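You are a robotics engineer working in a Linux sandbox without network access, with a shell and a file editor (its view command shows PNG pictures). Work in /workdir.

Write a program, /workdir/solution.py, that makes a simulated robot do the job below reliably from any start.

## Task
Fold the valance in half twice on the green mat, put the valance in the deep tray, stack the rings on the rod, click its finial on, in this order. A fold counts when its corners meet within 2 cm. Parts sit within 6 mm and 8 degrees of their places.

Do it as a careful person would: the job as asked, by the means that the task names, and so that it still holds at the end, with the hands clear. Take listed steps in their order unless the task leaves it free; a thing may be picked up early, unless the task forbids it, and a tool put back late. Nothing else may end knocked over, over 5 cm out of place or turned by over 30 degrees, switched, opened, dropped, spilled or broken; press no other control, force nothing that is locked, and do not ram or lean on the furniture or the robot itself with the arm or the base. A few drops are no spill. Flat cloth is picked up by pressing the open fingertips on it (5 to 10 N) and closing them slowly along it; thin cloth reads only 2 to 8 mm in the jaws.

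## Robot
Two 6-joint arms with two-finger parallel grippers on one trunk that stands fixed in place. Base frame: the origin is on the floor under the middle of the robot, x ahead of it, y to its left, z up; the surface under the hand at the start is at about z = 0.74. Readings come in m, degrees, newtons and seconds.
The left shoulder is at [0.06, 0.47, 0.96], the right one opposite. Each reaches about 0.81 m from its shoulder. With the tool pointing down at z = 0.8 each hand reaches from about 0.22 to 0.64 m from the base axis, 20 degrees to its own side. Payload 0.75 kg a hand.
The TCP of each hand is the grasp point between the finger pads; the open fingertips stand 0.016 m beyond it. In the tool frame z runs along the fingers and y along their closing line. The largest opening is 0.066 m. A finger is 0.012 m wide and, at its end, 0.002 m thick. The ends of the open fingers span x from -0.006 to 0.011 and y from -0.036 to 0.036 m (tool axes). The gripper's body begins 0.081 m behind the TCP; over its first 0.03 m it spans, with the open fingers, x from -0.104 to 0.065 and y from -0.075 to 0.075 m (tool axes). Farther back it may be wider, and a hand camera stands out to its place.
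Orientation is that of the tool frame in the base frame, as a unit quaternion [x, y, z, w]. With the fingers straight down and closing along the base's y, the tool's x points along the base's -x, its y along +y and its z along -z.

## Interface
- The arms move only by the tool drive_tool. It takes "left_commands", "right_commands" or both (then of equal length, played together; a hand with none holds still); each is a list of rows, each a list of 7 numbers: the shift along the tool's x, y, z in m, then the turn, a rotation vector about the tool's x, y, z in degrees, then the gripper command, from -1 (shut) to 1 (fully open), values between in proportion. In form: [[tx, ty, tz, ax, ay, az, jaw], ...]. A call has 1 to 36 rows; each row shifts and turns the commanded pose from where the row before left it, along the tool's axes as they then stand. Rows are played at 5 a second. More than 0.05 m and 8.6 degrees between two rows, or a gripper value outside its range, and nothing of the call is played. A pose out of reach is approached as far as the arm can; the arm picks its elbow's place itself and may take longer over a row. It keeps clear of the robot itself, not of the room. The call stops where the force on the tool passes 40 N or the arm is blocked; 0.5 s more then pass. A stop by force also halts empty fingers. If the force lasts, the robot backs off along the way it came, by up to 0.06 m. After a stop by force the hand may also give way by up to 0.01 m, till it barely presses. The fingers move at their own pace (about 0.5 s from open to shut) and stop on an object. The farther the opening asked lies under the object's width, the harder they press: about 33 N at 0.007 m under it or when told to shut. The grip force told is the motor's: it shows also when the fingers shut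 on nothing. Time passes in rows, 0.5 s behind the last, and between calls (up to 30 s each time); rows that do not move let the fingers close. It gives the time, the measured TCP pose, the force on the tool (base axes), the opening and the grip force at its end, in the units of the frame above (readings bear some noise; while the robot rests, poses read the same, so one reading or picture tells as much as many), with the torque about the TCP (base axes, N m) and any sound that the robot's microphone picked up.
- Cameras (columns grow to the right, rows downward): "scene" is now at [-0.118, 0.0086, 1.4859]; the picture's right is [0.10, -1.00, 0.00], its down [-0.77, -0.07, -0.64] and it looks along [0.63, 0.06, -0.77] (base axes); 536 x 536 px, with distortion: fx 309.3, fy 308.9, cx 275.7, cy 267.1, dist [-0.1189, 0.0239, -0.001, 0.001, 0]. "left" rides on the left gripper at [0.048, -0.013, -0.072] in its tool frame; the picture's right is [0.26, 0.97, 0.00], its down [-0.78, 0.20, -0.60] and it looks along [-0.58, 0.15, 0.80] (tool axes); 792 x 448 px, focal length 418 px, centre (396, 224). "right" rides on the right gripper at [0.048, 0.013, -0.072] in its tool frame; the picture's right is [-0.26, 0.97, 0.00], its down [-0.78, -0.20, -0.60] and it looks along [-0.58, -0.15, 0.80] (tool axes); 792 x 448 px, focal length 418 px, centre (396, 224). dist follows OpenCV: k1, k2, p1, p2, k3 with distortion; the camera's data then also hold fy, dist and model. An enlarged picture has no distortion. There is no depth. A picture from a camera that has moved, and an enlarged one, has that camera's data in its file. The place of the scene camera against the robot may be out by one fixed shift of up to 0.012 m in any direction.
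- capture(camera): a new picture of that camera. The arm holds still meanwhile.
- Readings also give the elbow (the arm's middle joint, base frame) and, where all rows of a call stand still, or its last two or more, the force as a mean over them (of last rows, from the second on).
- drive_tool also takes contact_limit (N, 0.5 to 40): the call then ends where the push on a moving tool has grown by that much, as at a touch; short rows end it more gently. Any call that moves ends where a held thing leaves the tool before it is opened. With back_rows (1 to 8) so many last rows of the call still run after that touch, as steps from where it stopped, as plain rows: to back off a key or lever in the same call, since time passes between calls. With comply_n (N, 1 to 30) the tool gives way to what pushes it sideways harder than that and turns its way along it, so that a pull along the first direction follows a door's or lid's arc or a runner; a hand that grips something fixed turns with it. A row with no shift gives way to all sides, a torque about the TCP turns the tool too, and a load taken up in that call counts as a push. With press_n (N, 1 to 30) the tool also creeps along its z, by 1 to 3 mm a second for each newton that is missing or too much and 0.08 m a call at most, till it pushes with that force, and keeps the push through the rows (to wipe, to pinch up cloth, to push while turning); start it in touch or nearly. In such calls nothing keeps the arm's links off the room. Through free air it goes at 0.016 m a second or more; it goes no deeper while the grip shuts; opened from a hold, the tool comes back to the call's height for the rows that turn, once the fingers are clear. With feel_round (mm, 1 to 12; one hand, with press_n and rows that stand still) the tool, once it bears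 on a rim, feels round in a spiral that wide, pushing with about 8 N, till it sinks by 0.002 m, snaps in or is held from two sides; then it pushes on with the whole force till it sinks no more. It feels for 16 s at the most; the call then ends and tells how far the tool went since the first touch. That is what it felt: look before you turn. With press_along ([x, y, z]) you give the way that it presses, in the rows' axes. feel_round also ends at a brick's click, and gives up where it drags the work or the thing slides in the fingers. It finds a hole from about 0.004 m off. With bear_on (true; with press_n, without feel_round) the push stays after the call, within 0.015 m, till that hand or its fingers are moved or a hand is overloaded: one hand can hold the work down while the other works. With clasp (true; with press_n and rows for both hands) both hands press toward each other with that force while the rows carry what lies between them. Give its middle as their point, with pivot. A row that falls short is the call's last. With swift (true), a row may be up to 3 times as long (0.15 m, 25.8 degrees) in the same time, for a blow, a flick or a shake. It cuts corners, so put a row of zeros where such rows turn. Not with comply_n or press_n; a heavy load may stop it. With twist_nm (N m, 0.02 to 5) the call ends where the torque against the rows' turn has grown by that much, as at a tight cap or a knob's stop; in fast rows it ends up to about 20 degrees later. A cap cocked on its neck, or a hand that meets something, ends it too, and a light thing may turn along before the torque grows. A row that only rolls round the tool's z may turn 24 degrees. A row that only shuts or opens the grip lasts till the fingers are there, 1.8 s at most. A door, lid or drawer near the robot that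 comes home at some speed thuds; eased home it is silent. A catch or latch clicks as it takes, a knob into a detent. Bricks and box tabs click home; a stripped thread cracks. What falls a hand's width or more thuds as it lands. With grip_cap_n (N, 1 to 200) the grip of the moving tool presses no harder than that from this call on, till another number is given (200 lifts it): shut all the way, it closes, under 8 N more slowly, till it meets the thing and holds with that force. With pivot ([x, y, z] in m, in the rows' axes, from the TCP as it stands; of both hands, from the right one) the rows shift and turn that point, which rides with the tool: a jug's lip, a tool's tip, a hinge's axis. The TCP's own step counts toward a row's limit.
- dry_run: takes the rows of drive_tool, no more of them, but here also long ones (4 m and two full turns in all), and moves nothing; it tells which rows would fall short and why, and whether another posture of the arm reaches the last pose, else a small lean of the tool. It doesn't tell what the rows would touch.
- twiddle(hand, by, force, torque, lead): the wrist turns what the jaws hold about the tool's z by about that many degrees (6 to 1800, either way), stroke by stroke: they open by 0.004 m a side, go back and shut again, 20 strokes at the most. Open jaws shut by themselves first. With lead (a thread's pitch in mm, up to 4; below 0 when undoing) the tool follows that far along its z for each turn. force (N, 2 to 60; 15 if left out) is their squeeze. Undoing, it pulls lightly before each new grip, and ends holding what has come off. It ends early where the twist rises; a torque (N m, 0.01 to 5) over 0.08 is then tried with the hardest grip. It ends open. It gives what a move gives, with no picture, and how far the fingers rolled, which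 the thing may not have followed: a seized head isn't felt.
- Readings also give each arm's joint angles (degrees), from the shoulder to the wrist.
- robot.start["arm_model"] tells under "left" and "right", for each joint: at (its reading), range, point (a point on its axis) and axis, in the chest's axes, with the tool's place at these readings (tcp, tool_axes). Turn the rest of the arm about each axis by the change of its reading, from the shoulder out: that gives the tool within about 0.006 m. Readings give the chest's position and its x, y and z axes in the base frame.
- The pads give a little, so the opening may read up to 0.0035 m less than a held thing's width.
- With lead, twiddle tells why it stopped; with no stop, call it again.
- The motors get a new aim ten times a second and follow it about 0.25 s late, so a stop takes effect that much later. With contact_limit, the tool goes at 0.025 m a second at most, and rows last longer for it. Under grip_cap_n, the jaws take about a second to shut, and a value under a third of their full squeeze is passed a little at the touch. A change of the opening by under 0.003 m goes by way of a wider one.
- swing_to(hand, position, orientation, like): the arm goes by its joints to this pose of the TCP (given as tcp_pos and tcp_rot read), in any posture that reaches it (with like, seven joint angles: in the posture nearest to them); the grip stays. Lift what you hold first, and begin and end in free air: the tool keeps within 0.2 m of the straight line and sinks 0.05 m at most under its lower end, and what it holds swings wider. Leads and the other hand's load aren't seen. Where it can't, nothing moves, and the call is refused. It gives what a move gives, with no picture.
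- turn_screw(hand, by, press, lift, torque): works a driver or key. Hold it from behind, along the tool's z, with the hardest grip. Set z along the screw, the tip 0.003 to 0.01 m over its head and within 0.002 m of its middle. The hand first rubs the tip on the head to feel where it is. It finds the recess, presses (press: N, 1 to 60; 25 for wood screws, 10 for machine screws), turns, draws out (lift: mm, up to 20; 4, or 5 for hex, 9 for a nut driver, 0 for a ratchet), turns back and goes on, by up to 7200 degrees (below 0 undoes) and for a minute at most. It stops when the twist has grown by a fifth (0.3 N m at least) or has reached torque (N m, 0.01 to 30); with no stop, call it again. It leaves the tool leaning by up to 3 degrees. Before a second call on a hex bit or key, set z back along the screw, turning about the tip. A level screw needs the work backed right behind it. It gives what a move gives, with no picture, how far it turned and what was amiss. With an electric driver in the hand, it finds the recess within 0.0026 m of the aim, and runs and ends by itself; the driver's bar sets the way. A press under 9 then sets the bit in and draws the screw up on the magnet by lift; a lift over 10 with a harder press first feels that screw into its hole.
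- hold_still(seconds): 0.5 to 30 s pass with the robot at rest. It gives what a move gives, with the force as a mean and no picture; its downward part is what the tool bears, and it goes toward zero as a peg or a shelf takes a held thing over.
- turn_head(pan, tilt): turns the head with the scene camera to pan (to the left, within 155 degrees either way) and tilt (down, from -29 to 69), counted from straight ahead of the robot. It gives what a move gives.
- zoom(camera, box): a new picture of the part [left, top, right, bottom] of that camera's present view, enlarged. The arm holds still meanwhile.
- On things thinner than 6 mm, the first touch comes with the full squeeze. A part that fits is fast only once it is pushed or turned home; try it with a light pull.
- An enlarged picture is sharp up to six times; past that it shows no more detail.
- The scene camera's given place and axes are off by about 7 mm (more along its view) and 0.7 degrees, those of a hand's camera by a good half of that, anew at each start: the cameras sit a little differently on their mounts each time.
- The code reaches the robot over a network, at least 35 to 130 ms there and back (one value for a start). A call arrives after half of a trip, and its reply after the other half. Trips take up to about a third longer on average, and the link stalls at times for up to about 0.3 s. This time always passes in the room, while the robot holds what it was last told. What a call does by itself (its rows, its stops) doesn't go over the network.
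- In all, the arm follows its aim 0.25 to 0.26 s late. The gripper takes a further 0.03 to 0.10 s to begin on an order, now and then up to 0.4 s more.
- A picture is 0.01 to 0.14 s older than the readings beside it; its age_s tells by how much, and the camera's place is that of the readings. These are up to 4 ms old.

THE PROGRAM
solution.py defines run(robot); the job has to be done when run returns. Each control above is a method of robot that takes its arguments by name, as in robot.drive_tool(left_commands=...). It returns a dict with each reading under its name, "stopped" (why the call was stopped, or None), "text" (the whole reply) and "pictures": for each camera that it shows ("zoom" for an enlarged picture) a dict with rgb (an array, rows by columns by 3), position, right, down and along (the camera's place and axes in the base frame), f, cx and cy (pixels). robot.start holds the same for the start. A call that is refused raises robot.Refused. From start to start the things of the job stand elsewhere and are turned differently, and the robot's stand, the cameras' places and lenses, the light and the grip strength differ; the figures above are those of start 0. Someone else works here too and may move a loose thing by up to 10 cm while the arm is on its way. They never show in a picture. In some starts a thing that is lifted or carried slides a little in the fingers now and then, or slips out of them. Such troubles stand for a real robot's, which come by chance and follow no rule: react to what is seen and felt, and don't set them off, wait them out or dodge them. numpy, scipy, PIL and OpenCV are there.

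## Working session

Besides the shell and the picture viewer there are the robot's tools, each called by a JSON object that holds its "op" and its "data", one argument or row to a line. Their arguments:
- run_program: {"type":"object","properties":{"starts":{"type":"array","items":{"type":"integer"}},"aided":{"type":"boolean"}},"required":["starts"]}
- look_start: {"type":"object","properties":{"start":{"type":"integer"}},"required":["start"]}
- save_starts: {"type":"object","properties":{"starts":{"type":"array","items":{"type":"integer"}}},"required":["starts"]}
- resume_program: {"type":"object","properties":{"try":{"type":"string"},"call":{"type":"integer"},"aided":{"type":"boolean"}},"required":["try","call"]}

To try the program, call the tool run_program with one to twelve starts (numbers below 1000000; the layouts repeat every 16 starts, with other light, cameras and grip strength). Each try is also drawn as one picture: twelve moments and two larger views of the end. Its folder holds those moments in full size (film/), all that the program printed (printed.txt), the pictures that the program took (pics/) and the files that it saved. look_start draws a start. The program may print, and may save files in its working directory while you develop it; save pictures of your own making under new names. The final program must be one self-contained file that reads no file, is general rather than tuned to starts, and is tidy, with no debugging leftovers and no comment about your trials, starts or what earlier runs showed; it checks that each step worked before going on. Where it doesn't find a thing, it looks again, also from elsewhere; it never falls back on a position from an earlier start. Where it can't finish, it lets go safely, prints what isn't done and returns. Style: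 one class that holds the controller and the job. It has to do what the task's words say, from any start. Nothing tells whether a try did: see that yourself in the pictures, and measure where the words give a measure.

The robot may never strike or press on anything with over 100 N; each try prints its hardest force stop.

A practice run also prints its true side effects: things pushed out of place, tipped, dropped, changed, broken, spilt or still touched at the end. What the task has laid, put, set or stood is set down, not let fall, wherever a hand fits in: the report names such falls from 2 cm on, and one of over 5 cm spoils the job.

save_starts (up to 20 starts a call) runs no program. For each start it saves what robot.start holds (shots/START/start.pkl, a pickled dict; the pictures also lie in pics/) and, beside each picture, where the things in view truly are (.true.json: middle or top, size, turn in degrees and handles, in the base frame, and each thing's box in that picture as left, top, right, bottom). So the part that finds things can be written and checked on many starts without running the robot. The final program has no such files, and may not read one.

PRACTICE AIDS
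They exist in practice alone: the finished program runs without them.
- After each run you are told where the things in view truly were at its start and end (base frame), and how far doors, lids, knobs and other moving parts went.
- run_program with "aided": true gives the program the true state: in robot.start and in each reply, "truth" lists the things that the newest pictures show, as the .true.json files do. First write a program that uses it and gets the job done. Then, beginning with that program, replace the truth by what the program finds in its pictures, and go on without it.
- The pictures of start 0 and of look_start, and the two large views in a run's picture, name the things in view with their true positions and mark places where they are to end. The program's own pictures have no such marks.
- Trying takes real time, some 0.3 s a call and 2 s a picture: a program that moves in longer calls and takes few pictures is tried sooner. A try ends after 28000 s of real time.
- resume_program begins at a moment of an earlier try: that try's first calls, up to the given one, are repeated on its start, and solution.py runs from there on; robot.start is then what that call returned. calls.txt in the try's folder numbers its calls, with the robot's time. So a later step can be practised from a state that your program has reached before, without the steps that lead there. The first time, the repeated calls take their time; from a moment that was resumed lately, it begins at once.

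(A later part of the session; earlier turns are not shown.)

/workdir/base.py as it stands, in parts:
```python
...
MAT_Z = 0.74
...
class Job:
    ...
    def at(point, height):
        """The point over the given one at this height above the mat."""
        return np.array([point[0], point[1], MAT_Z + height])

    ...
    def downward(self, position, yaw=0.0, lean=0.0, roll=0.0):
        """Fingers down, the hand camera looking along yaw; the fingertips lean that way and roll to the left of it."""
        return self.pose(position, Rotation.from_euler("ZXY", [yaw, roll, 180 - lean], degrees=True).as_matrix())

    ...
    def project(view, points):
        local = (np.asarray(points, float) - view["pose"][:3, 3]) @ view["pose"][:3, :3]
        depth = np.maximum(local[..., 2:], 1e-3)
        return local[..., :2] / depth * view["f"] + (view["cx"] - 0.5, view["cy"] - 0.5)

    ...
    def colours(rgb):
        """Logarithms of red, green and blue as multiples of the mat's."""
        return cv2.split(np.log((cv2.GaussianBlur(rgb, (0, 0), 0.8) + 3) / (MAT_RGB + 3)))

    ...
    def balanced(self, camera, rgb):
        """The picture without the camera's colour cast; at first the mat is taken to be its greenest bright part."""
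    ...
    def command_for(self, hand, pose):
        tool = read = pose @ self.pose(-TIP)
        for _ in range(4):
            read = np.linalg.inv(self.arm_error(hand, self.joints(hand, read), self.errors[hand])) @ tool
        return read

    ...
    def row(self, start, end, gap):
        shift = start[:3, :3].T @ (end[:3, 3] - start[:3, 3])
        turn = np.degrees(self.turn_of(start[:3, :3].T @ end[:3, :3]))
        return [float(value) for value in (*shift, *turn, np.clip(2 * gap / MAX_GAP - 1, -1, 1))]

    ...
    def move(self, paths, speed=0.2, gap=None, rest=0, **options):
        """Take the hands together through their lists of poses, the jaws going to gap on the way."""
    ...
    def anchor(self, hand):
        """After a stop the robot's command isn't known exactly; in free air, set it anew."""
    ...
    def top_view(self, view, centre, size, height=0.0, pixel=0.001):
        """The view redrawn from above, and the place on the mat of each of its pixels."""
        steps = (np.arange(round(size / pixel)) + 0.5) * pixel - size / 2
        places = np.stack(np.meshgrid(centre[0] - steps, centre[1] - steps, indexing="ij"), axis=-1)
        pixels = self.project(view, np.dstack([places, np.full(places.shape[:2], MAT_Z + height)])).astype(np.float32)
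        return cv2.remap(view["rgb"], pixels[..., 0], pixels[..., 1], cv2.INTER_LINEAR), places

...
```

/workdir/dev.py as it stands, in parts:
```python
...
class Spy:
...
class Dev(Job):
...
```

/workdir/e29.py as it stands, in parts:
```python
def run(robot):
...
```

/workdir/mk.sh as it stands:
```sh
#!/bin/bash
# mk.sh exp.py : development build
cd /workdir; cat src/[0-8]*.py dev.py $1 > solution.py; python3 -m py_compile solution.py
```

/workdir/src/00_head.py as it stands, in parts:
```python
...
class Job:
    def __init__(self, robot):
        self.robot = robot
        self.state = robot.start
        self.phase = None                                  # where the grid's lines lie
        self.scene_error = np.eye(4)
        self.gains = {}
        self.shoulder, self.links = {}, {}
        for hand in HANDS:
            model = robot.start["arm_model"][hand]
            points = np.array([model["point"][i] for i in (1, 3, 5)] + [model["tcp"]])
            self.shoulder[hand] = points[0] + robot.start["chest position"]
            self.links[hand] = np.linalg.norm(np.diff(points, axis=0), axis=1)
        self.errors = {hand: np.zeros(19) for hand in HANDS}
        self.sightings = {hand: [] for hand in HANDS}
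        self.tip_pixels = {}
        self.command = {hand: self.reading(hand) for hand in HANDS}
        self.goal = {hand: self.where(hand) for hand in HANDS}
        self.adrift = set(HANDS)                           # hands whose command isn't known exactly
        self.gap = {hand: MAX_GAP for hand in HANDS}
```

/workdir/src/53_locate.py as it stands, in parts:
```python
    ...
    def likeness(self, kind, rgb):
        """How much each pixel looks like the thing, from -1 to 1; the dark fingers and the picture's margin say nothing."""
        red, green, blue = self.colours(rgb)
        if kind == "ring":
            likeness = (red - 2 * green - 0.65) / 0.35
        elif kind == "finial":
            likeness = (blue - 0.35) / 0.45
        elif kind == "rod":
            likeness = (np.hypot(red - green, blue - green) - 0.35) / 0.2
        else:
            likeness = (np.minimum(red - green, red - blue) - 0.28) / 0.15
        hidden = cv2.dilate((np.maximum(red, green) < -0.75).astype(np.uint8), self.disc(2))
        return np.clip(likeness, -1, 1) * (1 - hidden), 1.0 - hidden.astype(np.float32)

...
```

```bash
cd /workdir; ls shots/0/pics; python3 - <<'E'
import json,glob
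d=json.load(open(glob.glob('shots/0/pics/*scene*.true.json')[0]))
for t in (d if isinstance(d,list) else d.get('things',d)): print(t)
E
cat tools.py | head -40; cat t_geo.py
```

```text
000_left.json
000_left.png
000_left.true.json
000_right.json
000_right.png
000_right.true.json
000_scene.json
000_scene.png
000_scene.true.json
{'name': 'valance', 'centre': [0.434, 0.061, 0.746], 'corners': [[0.263, 0.102, 0.751], [0.331, -0.185, 0.745], [0.615, 0.067, 0.745], [0.553, 0.305, 0.742]], 'top_z': 0.766, 'own_corners': [[0.379, 0.039, 0.742], [0.331, -0.185, 0.745], [0.425, 0.087, 0.754], [0.553, 0.305, 0.742]], 'lies_open': 0.6, 'box': [209, 238, 365, 332]}
{'name': 'green mat', 'top': [0.612, 0.069, 0.74], 'size': [1.218, 0.821], 'yaw': -90.0}
{'name': 'order tray', 'top': [0.427, -0.34, 0.745], 'size': [0.23, 0.29], 'yaw': -102.0}
{'name': 'curtain ring rod', 'centre': [0.562, 0.37, 0.785], 'size': [0.08, 0.08, 0.09], 'yaw': -88.0, 'tilt': 0, 'foot_top_z': [0.74, 0.829], 'box': [178, 224, 202, 253]}
{'name': 'curtain ring', 'centre': [0.291, 0.534, 0.745], 'size': [0.042, 0.042, 0.01], 'yaw': 118.0, 'tilt': 0, 'foot_top_z': [0.74, 0.75], 'box': [103, 301, 119, 314]}
{'name': 'curtain ring', 'centre': [0.272, 0.398, 0.75], 'size': [0.042, 0.042, 0.01], 'yaw': 27.0, 'tilt': 0, 'foot_top_z': [0.745, 0.755], 'box': [144, 310, 160, 324]}
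{'name': 'curtain ring', 'centre': [0.337, 0.41, 0.75], 'size': [0.042, 0.042, 0.01], 'yaw': -87.0, 'tilt': 0, 'foot_top_z': [0.745, 0.755], 'box': [148, 291, 163, 303]}
{'name': 'curtain ring', 'centre': [0.424, 0.552, 0.745], 'size': [0.042, 0.042, 0.01], 'yaw': 167.0, 'tilt': 0, 'foot_top_z': [0.74, 0.75], 'box': [116, 265, 130, 276]}
{'name': 'curtain ring', 'centre': [0.554, 0.462, 0.745], 'size': [0.042, 0.042, 0.01], 'yaw': -69.0, 'tilt': 0, 'foot_top_z': [0.74, 0.75], 'box': [156, 238, 169, 248]}
{'name': 'ball finial', 'centre': [0.478, 0.454, 0.755], 'size': [0.034, 0.034, 0.031], 'yaw': -60.0, 'tilt': 0, 'foot_top_z': [0.74, 0.771], 'box': [152, 253, 163, 265]}
{'name': 'curtain ring tray', 'centre': [0.337, 0.375, 0.744], 'size': [0.15, 0.21, 0.009], 'yaw': -87.0, 'tilt': 0, 'foot_top_z': [0.74, 0.749], 'box': [132, 270, 200, 333]}
{'name': 'deep tray', 'centre': [0.427, -0.34, 0.755], 'size': [0.24, 0.3, 0.03], 'yaw': -102.0, 'tilt': 0, 'foot_top_z': [0.74, 0.77], 'box': [368, 252, 463, 349]}
import numpy as np, cv2, json, pickle, glob
from scipy.spatial.transform import Rotation as Rot
np.set_printoptions(precision=4, suppress=True, linewidth=160)
def loadpic(path):
    p=json.load(open(path.replace('.png','.json')))
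    p={k:(np.array(v) if isinstance(v,list) else v) for k,v in p.items()}
    p['rgb']=cv2.imread(path)[...,::-1].copy()
    return p
def project(p,P):
    d=np.asarray(P,float)-p['position']
    z=d@p['along']; x=d@p['right']/z; y=d@p['down']/z
    if p.get('dist') is not None:
        k1,k2,p1,p2,k3=p['dist']; r=x*x+y*y; g=1+k1*r+k2*r*r+k3*r**3
        x,y=x*g+2*p1*x*y+p2*(r+2*x*x), y*g+p1*(r+2*y*y)+2*p2*x*y
    return np.stack([p['f']*x+p['cx'],p.get('fy',p['f'])*y+p['cy']],-1)
def top(p,x0,x1,y0,y1,res=0.001,z=0.74):
    X,Y=np.meshgrid(np.arange(x1,x0,-res),np.arange(y1,y0,-res),indexing='ij')
    uv=project(p,np.stack([X,Y,0*X+z],-1)).astype(np.float32)-0.5
    return cv2.remap(p['rgb'],uv[...,0],uv[...,1],cv2.INTER_CUBIC)
def save(name,rgb): cv2.imwrite('/workdir/v/'+name+'.png',rgb[...,::-1] if rgb.ndim==3 else rgb)
import pickle,cv2,numpy as np,subprocess
subprocess.run('cat src/[0-8]*.py > base.py',shell=True)
from base import *
j=Job.__new__(Job); out=[]
def circ(im,v,c,r,z,K,o,col=(0,255,255)):
    a=np.linspace(0,2*np.pi,48,endpoint=False); P=np.c_[c[0]+r*np.cos(a),c[1]+r*np.sin(a),0*a+MAT_Z+z]
    for p in (j.project(v,P)+0.5-o)*K-0.5: cv2.circle(im,(int(round(p[0])),int(round(p[1]))),1,col,-1)
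def crop(v,c,z,half,K):
    m=j.project(v,j.at(c,z)); o=np.clip(np.round(m-half).astype(int),0,np.array(v['rgb'].shape[1::-1])-2*half)
    return cv2.resize(v['rgb'][o[1]:o[1]+2*half,o[0]:o[0]+2*half],None,fx=K,fy=K,interpolation=cv2.INTER_CUBIC),o
D=pickle.load(open('runs/037_start2/D.pkl','rb'))
T=lambda n:[np.array(t['centre'])+D['off'] for k,t in D['truth'].items() if k[0]==n]
rod=T('curtain ring rod')[0]
for k,half,K in (('h2',100,4),('rod',100,4)):
    v=D[k]; im,o=crop(v,rod,0.04,half,K)
    for r,z in ((0.04,0.001),(0.04,0.012),(0.011,0.012),(0.011,0.07),(0.008,0.077),(0.0035,0.089)): circ(im,v,rod,r,z,K,o)
    out.append(im)
v=D['h1']; ims=[]
for c in T('curtain ring'):
    if np.linalg.norm(c[:2]-(0.361,0.484))<0.01:
        im,o=crop(v,c,0.005,40,10); circ(im,v,c,0.021,0.005,10,o); circ(im,v,c,0.013,0.005,10,o); ims.append(im)
D=pickle.load(open('runs/037_start6/D.pkl','rb')); v=D['h1']; c=T('ball finial')[0]
im,o=crop(v,c,0.02,40,10); circ(im,v,c,0.017,0.019,10,o); ims.append(im)
cv2.imwrite('v/t.png',np.vstack([np.hstack(out),np.hstack(ims[:1]+ims[-1:])])[...,::-1])
```

```bash
cd /workdir; python3 - <<'E'
import pickle,cv2,numpy as np
ims=[]
for s in (2,6,13):
    D=pickle.load(open(f'runs/037_start{s}/D.pkl','rb'))
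    a=cv2.resize(D['rings']['rgb'],(600,600),interpolation=cv2.INTER_CUBIC); b=cv2.resize(D['h1']['rgb'],(600,339)); c=cv2.resize(D['h2']['rgb'],(600,339))
    ims.append(np.vstack([a,b,c]))
    print(D['rings']['rgb'].shape,D['rod']['rgb'].shape)
cv2.imwrite('v/t.png',np.hstack(ims)[...,::-1])
E
```

```text
(536, 536, 3) (536, 536, 3)
(536, 536, 3) (536, 536, 3)
(536, 536, 3) (536, 536, 3)
```

View /workdir/v/t.png

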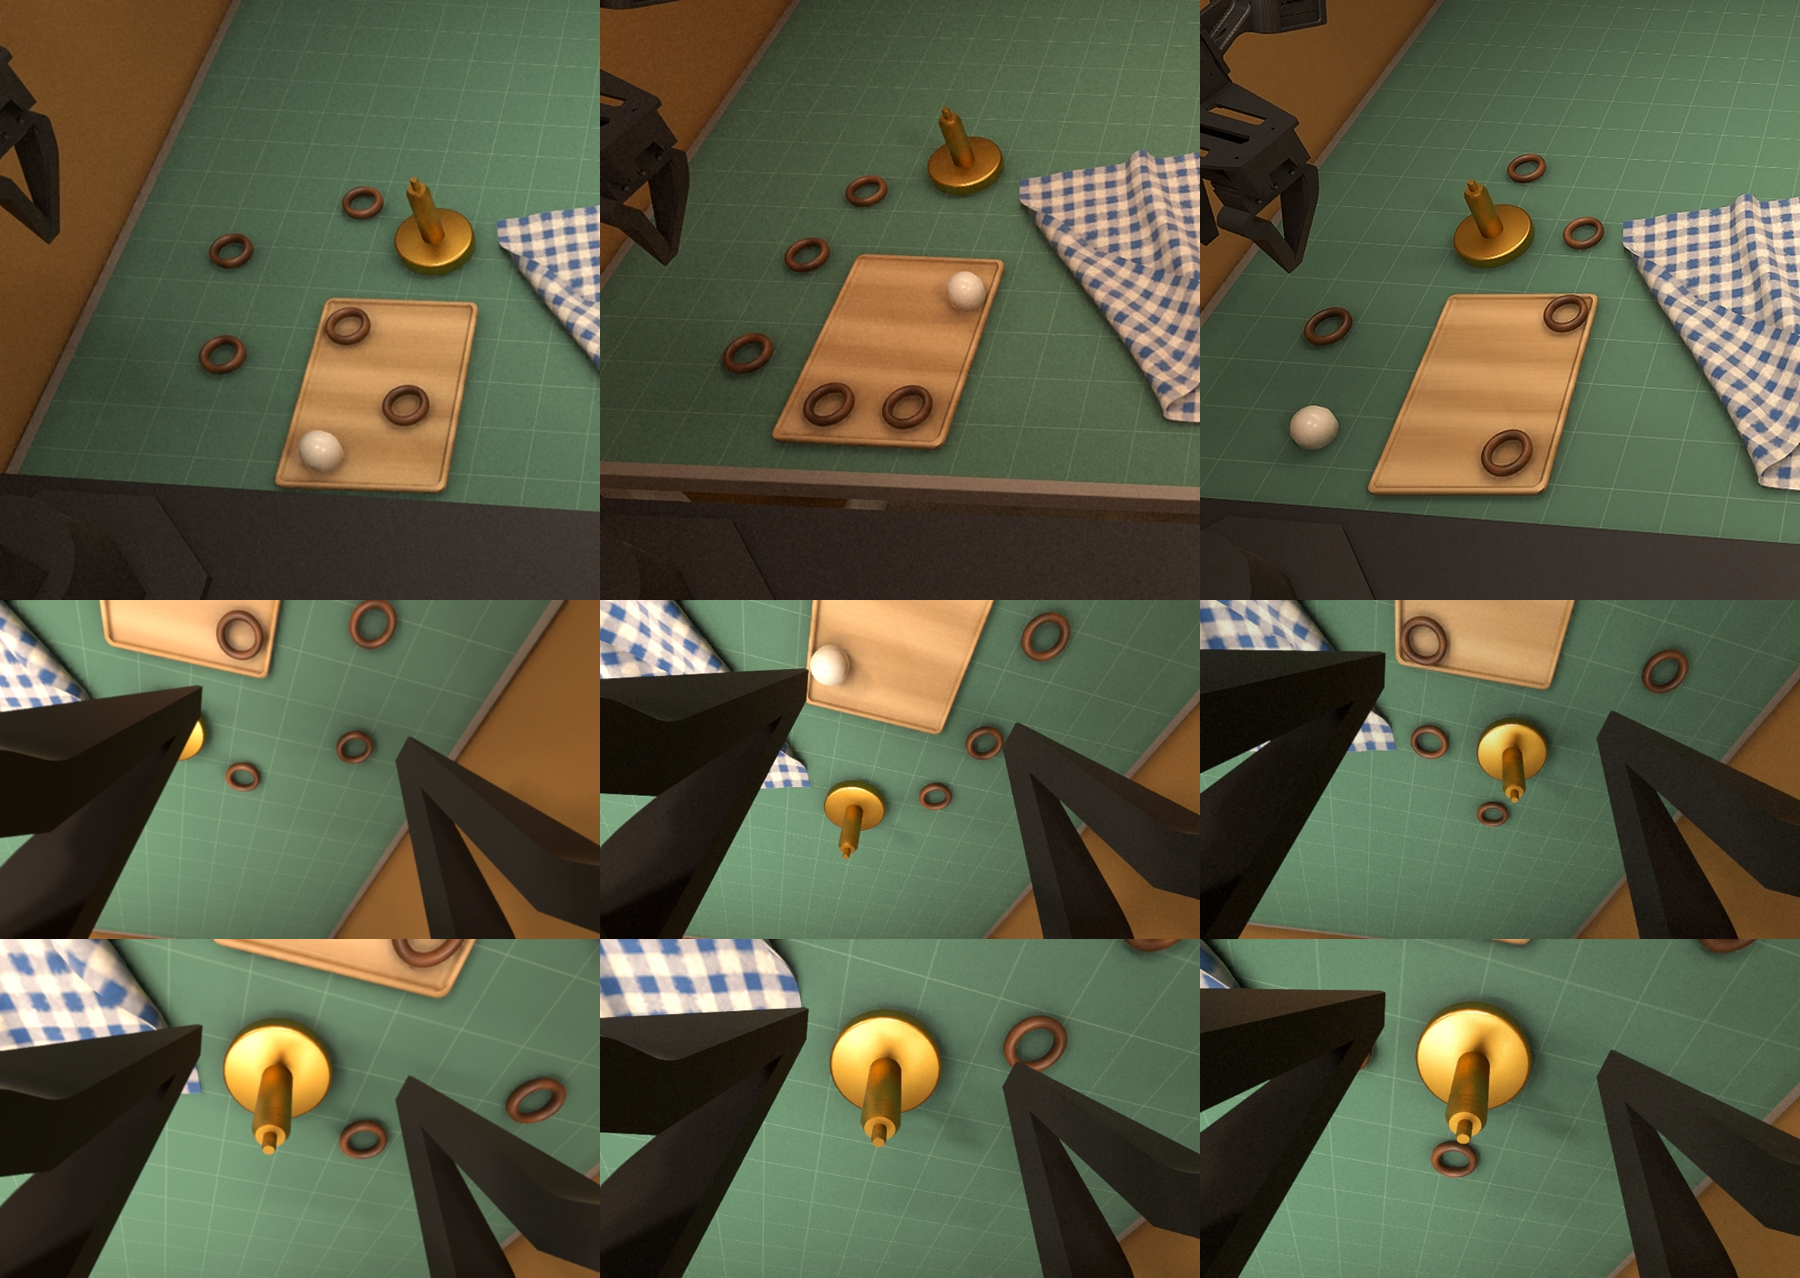

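```bash
cd /workdir; cat > t_fin.py <<'E'
import pickle,cv2,numpy as np,subprocess,time
subprocess.run('cat src/[0-8]*.py > base.py',shell=True)
from base import *
np.set_printoptions(precision=2,suppress=True,linewidth=220)
ims=[]
for s in (1,2,4,5,6,7,10,12,13,15):
    D=pickle.load(open(f'runs/037_start{s}/D.pkl','rb')); j=Job.__new__(Job); j.gains={}; j.stacked=0
    for k in ('rings',): D[k]['rgb']=j.balanced('scene',D[k]['rgb'])
    for k in ('h1','h2'): D[k]['rgb']=j.balanced('left',D[k]['rgb'])
    T=lambda n:[(np.array(t['centre'])+D['off'],t) for k,t in D['truth'].items() if k[0]==n]
    p,t=T('ball finial')[0]
    for k in ('rings','h1'):
        px=j.project(D[k],p)
        if k=='h1' and not (30<px[0]<760 and 20<px[1]<430): continue
        rgb,pl=j.top_view(D[k],p,0.08,p[2]-MAT_Z,0.0005)
        r,g,b=j.colours(rgb); d=np.linalg.norm(pl-p[:2],axis=2); m=d<0.014
        print(s,k,'ball r-g',np.percentile((r-g)[m],[3,50,97]),'b-g',np.percentile((b-g)[m],[3,50,97]),'b',np.percentile(b[m],[3,50,97]))
        v=lambda a,lo,hi:np.dstack([np.clip((a-lo)/(hi-lo),0,1)*255]*3)
        ims.append(np.vstack([np.clip(rgb,0,255),v(r-g,-0.1,0.9),v(b-g,-0.4,0.4),v(b,-0.6,1)]))
    p,t=T('curtain ring tray')[0]
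    rgb,pl=j.top_view(D['rings'],p,0.12,0.005,0.001); r,g,b=j.colours(rgb)
    print('    tray',np.percentile((r-g),[20,50,80]),np.percentile((b-g),[20,50,80]),np.percentile(b,[20,50,80]))
cv2.imwrite('v/t.png',np.hstack(ims[:12])[...,::-1])
E
python3 t_fin.py; python3 - <<'E'
import json,glob,numpy as np
for s in range(16):
    d={}
    for f in glob.glob(f'/workdir/shots/{s}/pics/*.true.json'):
        for t in json.load(open(f)): d[(t['name'],tuple(t.get('centre',t.get('top'))))]=t
    g=lambda n:np.array([k[1] for k in d if k[0]==n])
    m=[t for k,t in d.items() if k[0]=='green mat'][0]; edge=m['top'][1]+m['size'][0]/2
    R=g('curtain ring'); F=g('ball finial'); rod=g('curtain ring rod'); 
    if not len(rod) or not len(F): print(s,'missing'); continue
    A=np.vstack([R,F])[:,:2]; dd=np.linalg.norm(A[:,None]-A,axis=2)+np.eye(len(A))
    sh=np.array([0.06,0.47])
    print(s,len(R),'edge %.3f'%edge,'min to edge %.3f'%(edge-A[:,1].max()),'pair %.3f'%dd.min(),'rod',rod[0,:2],'r %.3f'%np.linalg.norm(rod[0,:2]-sh),'to rod %.3f'%np.linalg.norm(A-rod[0,:2],axis=1).min(),'r range %.3f %.3f'%(np.linalg.norm(A-sh,axis=1).min(),np.linalg.norm(A-sh,axis=1).max()),'fin',F[0], 'minx',A[:,0].min())
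E
```

```text
1 rings ball r-g [0.39 0.4  0.45] b-g [0.01 0.05 0.1 ] b [0.13 0.52 0.68]
    tray [0.53 0.56 0.58] [-0.23 -0.2  -0.17] [-0.1   0.12  0.28]
2 rings ball r-g [0.35 0.39 0.43] b-g [0.04 0.09 0.12] b [0.28 0.66 0.86]
    tray [0.53 0.55 0.57] [-0.21 -0.19 -0.16] [-0.04  0.1   0.22]
4 rings ball r-g [0.34 0.38 0.4 ] b-g [0.05 0.1  0.13] b [0.38 0.71 0.89]
4 h1 ball r-g [0.31 0.36 0.39] b-g [0.05 0.09 0.12] b [0.31 0.65 0.81]
    tray [0.53 0.55 0.57] [-0.22 -0.2  -0.16] [0.03 0.13 0.23]
5 rings ball r-g [0.24 0.36 0.43] b-g [0.04 0.11 0.17] b [0.4  0.8  1.03]
5 h1 ball r-g [0.23 0.34 0.5 ] b-g [-0.06  0.11  0.27] b [0.05 0.79 1.07]
    tray [0.52 0.54 0.58] [-0.2  -0.17 -0.14] [-0.28  0.12  0.27]
6 rings ball r-g [0.31 0.37 0.42] b-g [0.04 0.1  0.15] b [0.48 0.81 1.01]
6 h1 ball r-g [0.23 0.27 0.44] b-g [-0.    0.1   0.24] b [0.24 0.79 0.97]
    tray [0.54 0.57 0.59] [-0.24 -0.21 -0.18] [-0.04  0.05  0.19]
7 rings ball r-g [0.29 0.35 0.39] b-g [0.06 0.11 0.17] b [0.4  0.86 1.06]
7 h1 ball r-g [0.01 0.3  0.71] b-g [-1.86 -0.08  0.09] b [-2.3  -0.28  0.43]
    tray [0.54 0.56 0.6 ] [-0.24 -0.2  -0.17] [-0.32  0.06  0.22]
10 rings ball r-g [0.37 0.4  0.43] b-g [0.04 0.09 0.12] b [0.24 0.63 0.83]
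10 h1 ball r-g [0.32 0.38 0.4 ] b-g [0.04 0.1  0.13] b [0.3  0.67 0.84]
    tray [0.55 0.58 0.61] [-0.23 -0.2  -0.17] [-0.36  0.01  0.16]
12 rings ball r-g [0.34 0.38 0.43] b-g [0.03 0.1  0.13] b [0.52 0.87 1.03]
12 h1 ball r-g [0.23 0.34 0.48] b-g [-0.05  0.12  0.21] b [0.03 0.74 0.99]
    tray [0.54 0.57 0.59] [-0.23 -0.21 -0.18] [0.   0.11 0.23]
13 rings ball r-g [0.39 0.41 0.43] b-g [0.03 0.08 0.11] b [0.2  0.56 0.74]
    tray [0.54 0.56 0.58] [-0.23 -0.21 -0.18] [-0.01  0.08  0.18]
15 rings ball r-g [0.36 0.4  0.42] b-g [0.03 0.09 0.12] b [0.26 0.66 0.84]
15 h1 ball r-g [0.23 0.33 0.38] b-g [0.06 0.1  0.15] b [0.35 0.68 0.84]
    tray [0.54 0.56 0.58] [-0.22 -0.2  -0.16] [-0.13  0.06  0.18][ WARN:0@1.254] global loadsave.cpp:1063 imwrite_ Unsupported depth image for selected encoder is fallbacked to CV_8U.
Traceback (most recent call last):
  File "<stdin>", line 5, in <module>
TypeError: string indices must be integers, not 'str'
```

View /workdir/v/t.png

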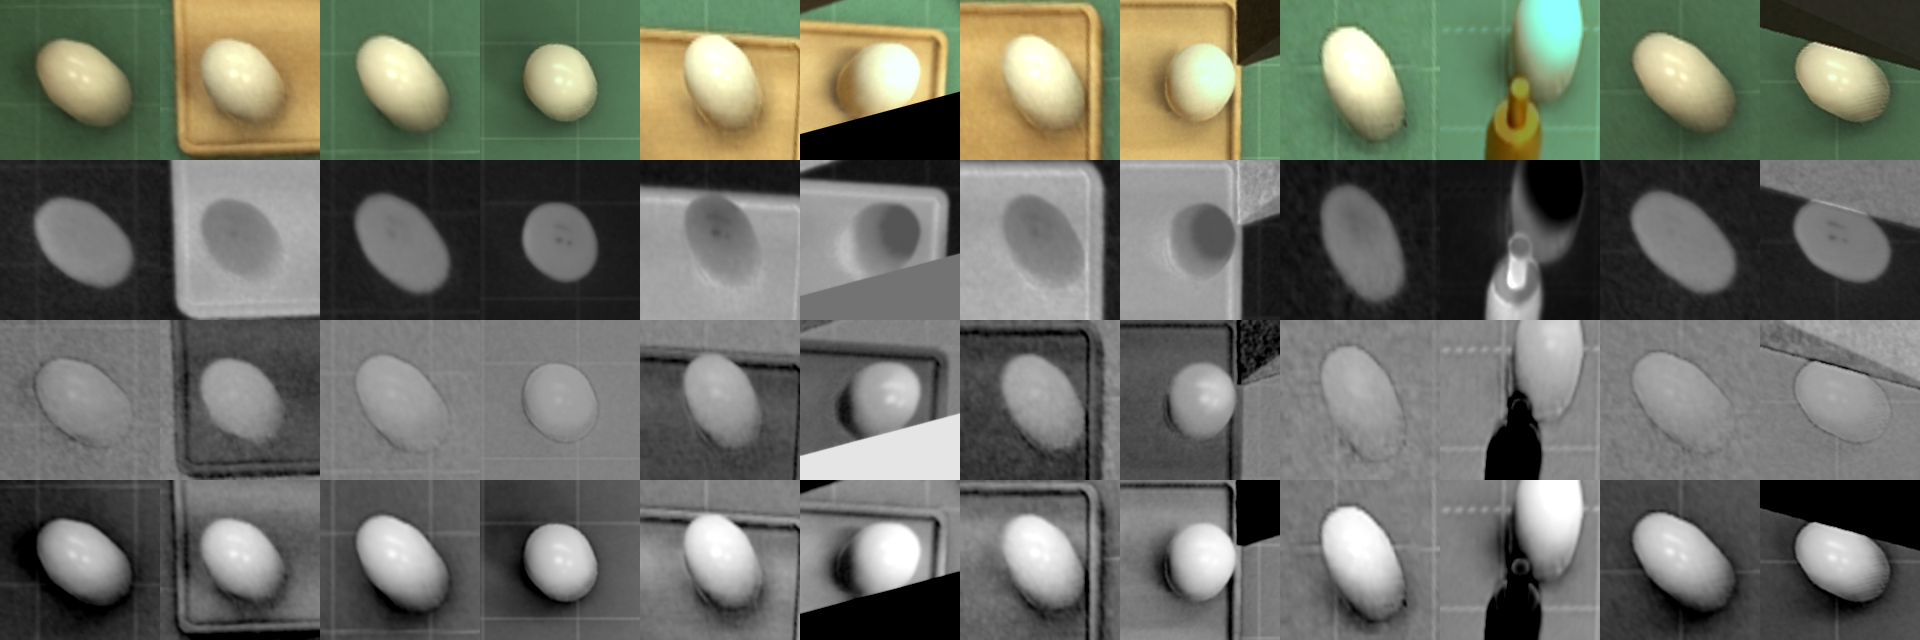

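```bash
cd /workdir; python3 - <<'E'
import re
p='src/53_locate.py'; s=open(p).read()
s=s.replace("likeness = (blue - 0.35) / 0.45","likeness = np.maximum(np.min([red - green - 0.18, blue - green + 0.08, blue + 0.35], axis=0), blue - 0.6) / 0.1")
open(p,'w').write(s)
p='src/00_head.py'; s=open(p).read()
s=s.replace("        self.gains = {}\n","        self.gains = {}\n        self.stacked = 0\n")
open(p,'w').write(s)
E
python3 t_loc.py | grep -A0 finial; python3 - <<'E'
import json,glob,numpy as np
for s in range(16):
    d={}
    for f in glob.glob(f'/workdir/shots/{s}/pics/*.true.json'):
        J=json.load(open(f))
        for t in (J if isinstance(J,list) else J['things']): d[(t['name'],tuple(t.get('centre',t.get('top'))))]=t
    g=lambda n:np.array([k[1] for k in d if k[0]==n])
    m=[t for k,t in d.items() if k[0]=='green mat'][0]; edge=m['top'][1]+m['size'][0]/2
    R=g('curtain ring'); F=g('ball finial'); rod=g('curtain ring rod'); 
    if not len(rod) or not len(F): print(s,'missing'); continue
    A=np.vstack([R,F])[:,:2]; dd=np.linalg.norm(A[:,None]-A,axis=2)+np.eye(len(A))
    sh=np.array([0.06,0.47])
    print(s,len(R),'edge %.3f'%edge,'min to edge %.3f'%(edge-A[:,1].max()),'pair %.3f'%dd.min(),'rod',rod[0,:2],'r %.3f'%np.linalg.norm(rod[0,:2]-sh),'to rod %.3f'%np.linalg.norm(A-rod[0,:2],axis=1).min(),'r range %.3f %.3f'%(np.linalg.norm(A-sh,axis=1).min(),np.linalg.norm(A-sh,axis=1).max()),'fin',F[0], 'minx',A[:,0].min(),'miny',A[:,1].min())
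E
```

```text
  finial [(0.64, 1), (0.37, 231), (0.34, 406)] hand: 
--
  finial [(0.7, 3), (0.35, 247), (0.33, 300)] hand: 
--
  finial [(0.65, 0), (0.35, 247), (0.33, 246)] hand: (0.59, [0.6, 0.4])
--
  finial [(0.66, 4), (0.37, 396), (0.33, 308)] hand: (0.49, [1.7, -2.3])
--
  finial [(0.72, 4), (0.33, 327), (0.33, 333)] hand: (0.53, [0.7, -1.3])
--
  finial [(0.59, 1), (0.38, 369), (0.34, 509)] hand: NoneNone
--
  finial [(0.62, 80), (0.6, 2), (0.33, 196)] hand: (0.58, [-2.1, -4.1])
--
  finial [(0.7, 3), (0.33, 403), (0.31, 87)] hand: (0.44, [0.7, -1.9])
--
  finial [(0.62, 1), (0.59, 234), (0.34, 103)] hand: 
--
  finial [(0.66, 0), (0.34, 203), (0.33, 222)] hand: (0.55, [0.7, -0.4])
0 5 edge 0.678 min to edge 0.126 pair 0.066 rod [0.562 0.37 ] r 0.512 to rod 0.092 r range 0.224 0.494 fin [0.478 0.454 0.755] minx 0.272 miny 0.398
1 5 edge 0.628 min to edge 0.083 pair 0.082 rod [0.518 0.31 ] r 0.485 to rod 0.102 r range 0.257 0.593 fin [0.306 0.545 0.755] minx 0.306 miny 0.269
2 5 edge 0.628 min to edge 0.113 pair 0.084 rod [0.515 0.31 ] r 0.482 to rod 0.101 r range 0.226 0.509 fin [0.256 0.357 0.76 ] minx 0.256 miny 0.296
3 5 edge 0.628 min to edge 0.121 pair 0.073 rod [0.578 0.329] r 0.537 to rod 0.103 r range 0.260 0.437 fin [0.347 0.269 0.76 ] minx 0.293 miny 0.269
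4 5 edge 0.628 min to edge 0.145 pair 0.084 rod [0.509 0.308] r 0.477 to rod 0.090 r range 0.206 0.544 fin [0.427 0.483 0.755] minx 0.266 miny 0.332
5 5 edge 0.628 min to edge 0.063 pair 0.077 rod [0.546 0.359] r 0.499 to rod 0.158 r range 0.259 0.414 fin [0.418 0.263 0.76 ] minx 0.284 miny 0.263
6 5 edge 0.728 min to edge 0.180 pair 0.070 rod [0.617 0.416] r 0.560 to rod 0.106 r range 0.251 0.517 fin [0.436 0.362 0.76 ] minx 0.31 miny 0.362
7 5 edge 0.678 min to edge 0.112 pair 0.079 rod [0.572 0.378] r 0.520 to rod 0.092 r range 0.277 0.630 fin [0.68  0.358 0.755] minx 0.331 miny 0.329
8 5 edge 0.628 min to edge 0.146 pair 0.064 rod [0.54  0.323] r 0.502 to rod 0.138 r range 0.197 0.527 fin [0.404 0.302 0.76 ] minx 0.257 miny 0.302
9 5 edge 0.628 min to edge 0.059 pair 0.075 rod [0.514 0.314] r 0.480 to rod 0.094 r range 0.255 0.592 fin [0.257 0.308 0.76 ] minx 0.257 miny 0.26
10 5 edge 0.728 min to edge 0.113 pair 0.057 rod [0.515 0.41 ] r 0.459 to rod 0.090 r range 0.232 0.485 fin [0.446 0.615 0.755] minx 0.271 miny 0.369
11 5 edge 0.628 min to edge 0.125 pair 0.067 rod [0.569 0.324] r 0.530 to rod 0.091 r range 0.218 0.487 fin [0.325 0.295 0.76 ] minx 0.252 miny 0.285
12 5 edge 0.628 min to edge 0.084 pair 0.065 rod [0.564 0.403] r 0.508 to rod 0.150 r range 0.240 0.477 fin [0.408 0.304 0.76 ] minx 0.276 miny 0.271
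13 5 edge 0.728 min to edge 0.127 pair 0.110 rod [0.517 0.483] r 0.457 to rod 0.093 r range 0.233 0.562 fin [0.282 0.552 0.755] minx 0.273 miny 0.373
14 5 edge 0.628 min to edge 0.144 pair 0.071 rod [0.626 0.327] r 0.584 to rod 0.124 r range 0.236 0.491 fin [0.253 0.275 0.76 ] minx 0.253 miny 0.275
15 5 edge 0.628 min to edge 0.140 pair 0.066 rod [0.521 0.307] r 0.489 to rod 0.089 r range 0.256 0.567 fin [0.379 0.488 0.755] minx 0.247 miny 0.295
```

```bash
cd /workdir; grep -l dry_run e*.py; cat > e30.py <<'E'
def run(robot):
    j=Dev(Spy(robot)); j.verbose=False
    j.anchor('left'); j.move({'left':j.downward(j.at((0.35,0.44),0.2),0)},rest=1)
    def ok(P,show=False):
        r=robot.dry_run(left_commands=[j.row(j.command['left'],j.command_for('left',P),0.05)])
        if show: print(r.keys(),r['text'])
        return r['text']
    print(ok(j.downward(j.at((0.3,0.44),0.0),0),True)); print(ok(j.downward(j.at((0.2,0.44),0.0),0),True))
    good=ok(j.downward(j.at((0.3,0.44),0.0),0))[:25]
    for y in (0.28,0.42,0.56):
      for h in (0.0,0.11):
        out=[]
        for yaw,lean in ((0,0),(0,10),(0,20),(0,-12),(-80,0),(-80,15),(80,0),(80,25)):
            lo,hi=0.17,0.33
            for _ in range(4):
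                m=(lo+hi)/2
                if ok(j.downward(j.at((m,y),h),yaw,lean))[:25]==good: hi=m
                else: lo=m
            out.append((yaw,lean,round(hi*1000)))
        print(y,h,out)
E
./mk.sh e30.py
```

```text
e7.py
```

{"op": "run_program", "data": {
  "starts": [0]
}}

```text
start 0: the program ran to its end; ended at 13 s after 197 calls; force stops 0; side effects: none; picture: runs/040_start0/film.png
truly, at the start (base frame, m): valance middle [0.434, 0.061, 0.746], its own corners [[0.379, 0.039, 0.742], [0.331, -0.185, 0.745], [0.425, 0.087, 0.754], [0.553, 0.305, 0.742]], 60% lying open; green mat top [0.612, 0.069, 0.74], turned -90.0 degrees; order tray top [0.427, -0.34, 0.745], turned -102.0 degrees; curtain ring rod middle [0.562, 0.37, 0.785], turned -88.0 degrees; curtain ring middle [0.291, 0.534, 0.745], turned 118.0 degrees; curtain ring middle [0.272, 0.398, 0.75], turned 27.0 degrees; curtain ring middle [0.337, 0.41, 0.75], turned -87.0 degrees; curtain ring middle [0.424, 0.552, 0.745], turned 167.0 degrees; curtain ring middle [0.554, 0.462, 0.745], turned -69.0 degrees; ball finial middle [0.478, 0.454, 0.755], turned -60.0 degrees; curtain ring tray middle [0.337, 0.375, 0.744], turned -87.0 degrees; deep tray middle [0.427, -0.34, 0.755], turned -102.0 degrees
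truly, at the end (base frame, m): valance middle [0.434, 0.061, 0.746], its own corners [[0.379, 0.039, 0.742], [0.331, -0.185, 0.745], [0.425, 0.087, 0.754], [0.553, 0.305, 0.742]], 60% lying open; green mat top [0.612, 0.069, 0.74], turned -90.0 degrees; order tray top [0.427, -0.34, 0.745], turned -102.0 degrees; curtain ring rod middle [0.562, 0.37, 0.785], turned -88.0 degrees; curtain ring middle [0.291, 0.534, 0.745], turned 118.0 degrees; curtain ring middle [0.272, 0.398, 0.75], turned 27.0 degrees; curtain ring middle [0.337, 0.41, 0.75], turned -87.0 degrees; curtain ring middle [0.424, 0.552, 0.745], turned 167.0 degrees; curtain ring middle [0.554, 0.462, 0.745], turned -69.0 degrees; ball finial middle [0.478, 0.454, 0.755], turned -60.0 degrees; curtain ring tray middle [0.337, 0.375, 0.744], turned -87.0 degrees; deep tray middle [0.427, -0.34, 0.755], turned -102.0 degrees
dict_keys(['stopped', 'text', 'every row is in reach', 'pictures']) every row is in reach
every row is in reach
dict_keys(['stopped', 'text', 'left hand would fall short', 'pictures']) left hand would fall short: row 1 (row 1: the arm would meet the robot's body; short by 0.046 m and 0.0 degrees; no clear posture reaches the last pose from here; it does with the tool turned by [-21.0, 21.0, 0.0] degrees about the base axes)
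left hand would fall short: row 1 (row 1: the arm would meet the robot's body; short by 0.046 m and 0.0 degrees; no clear posture reaches the last pose from here; it does with the tool turned by [-21.0, 21.0, 0.0] degrees about the base axes)
0.28 0.0 [(0, 0, 240), (0, 10, 260), (0, 20, 270), (0, -12, 210), (-80, 0, 260), (-80, 15, 260), (80, 0, 260), (80, 25, 270)]
0.28 0.11 [(0, 0, 180), (0, 10, 180), (0, 20, 180), (0, -12, 180), (-80, 0, 180), (-80, 15, 180), (80, 0, 180), (80, 25, 180)]
0.42 0.0 [(0, 0, 240), (0, 10, 260), (0, 20, 330), (0, -12, 210), (-80, 0, 260), (-80, 15, 260), (80, 0, 260), (80, 25, 260)]
0.42 0.11 [(0, 0, 180), (0, 10, 190), (0, 20, 210), (0, -12, 180), (-80, 0, 210), (-80, 15, 220), (80, 0, 210), (80, 25, 210)]
0.56 0.0 [(0, 0, 240), (0, 10, 260), (0, 20, 290), (0, -12, 210), (-80, 0, 260), (-80, 15, 260), (80, 0, 260), (80, 25, 270)]
0.56 0.11 [(0, 0, 180), (0, 10, 190), (0, 20, 200), (0, -12, 180), (-80, 0, 200), (-80, 15, 200), (80, 0, 180), (80, 25, 220)]
```

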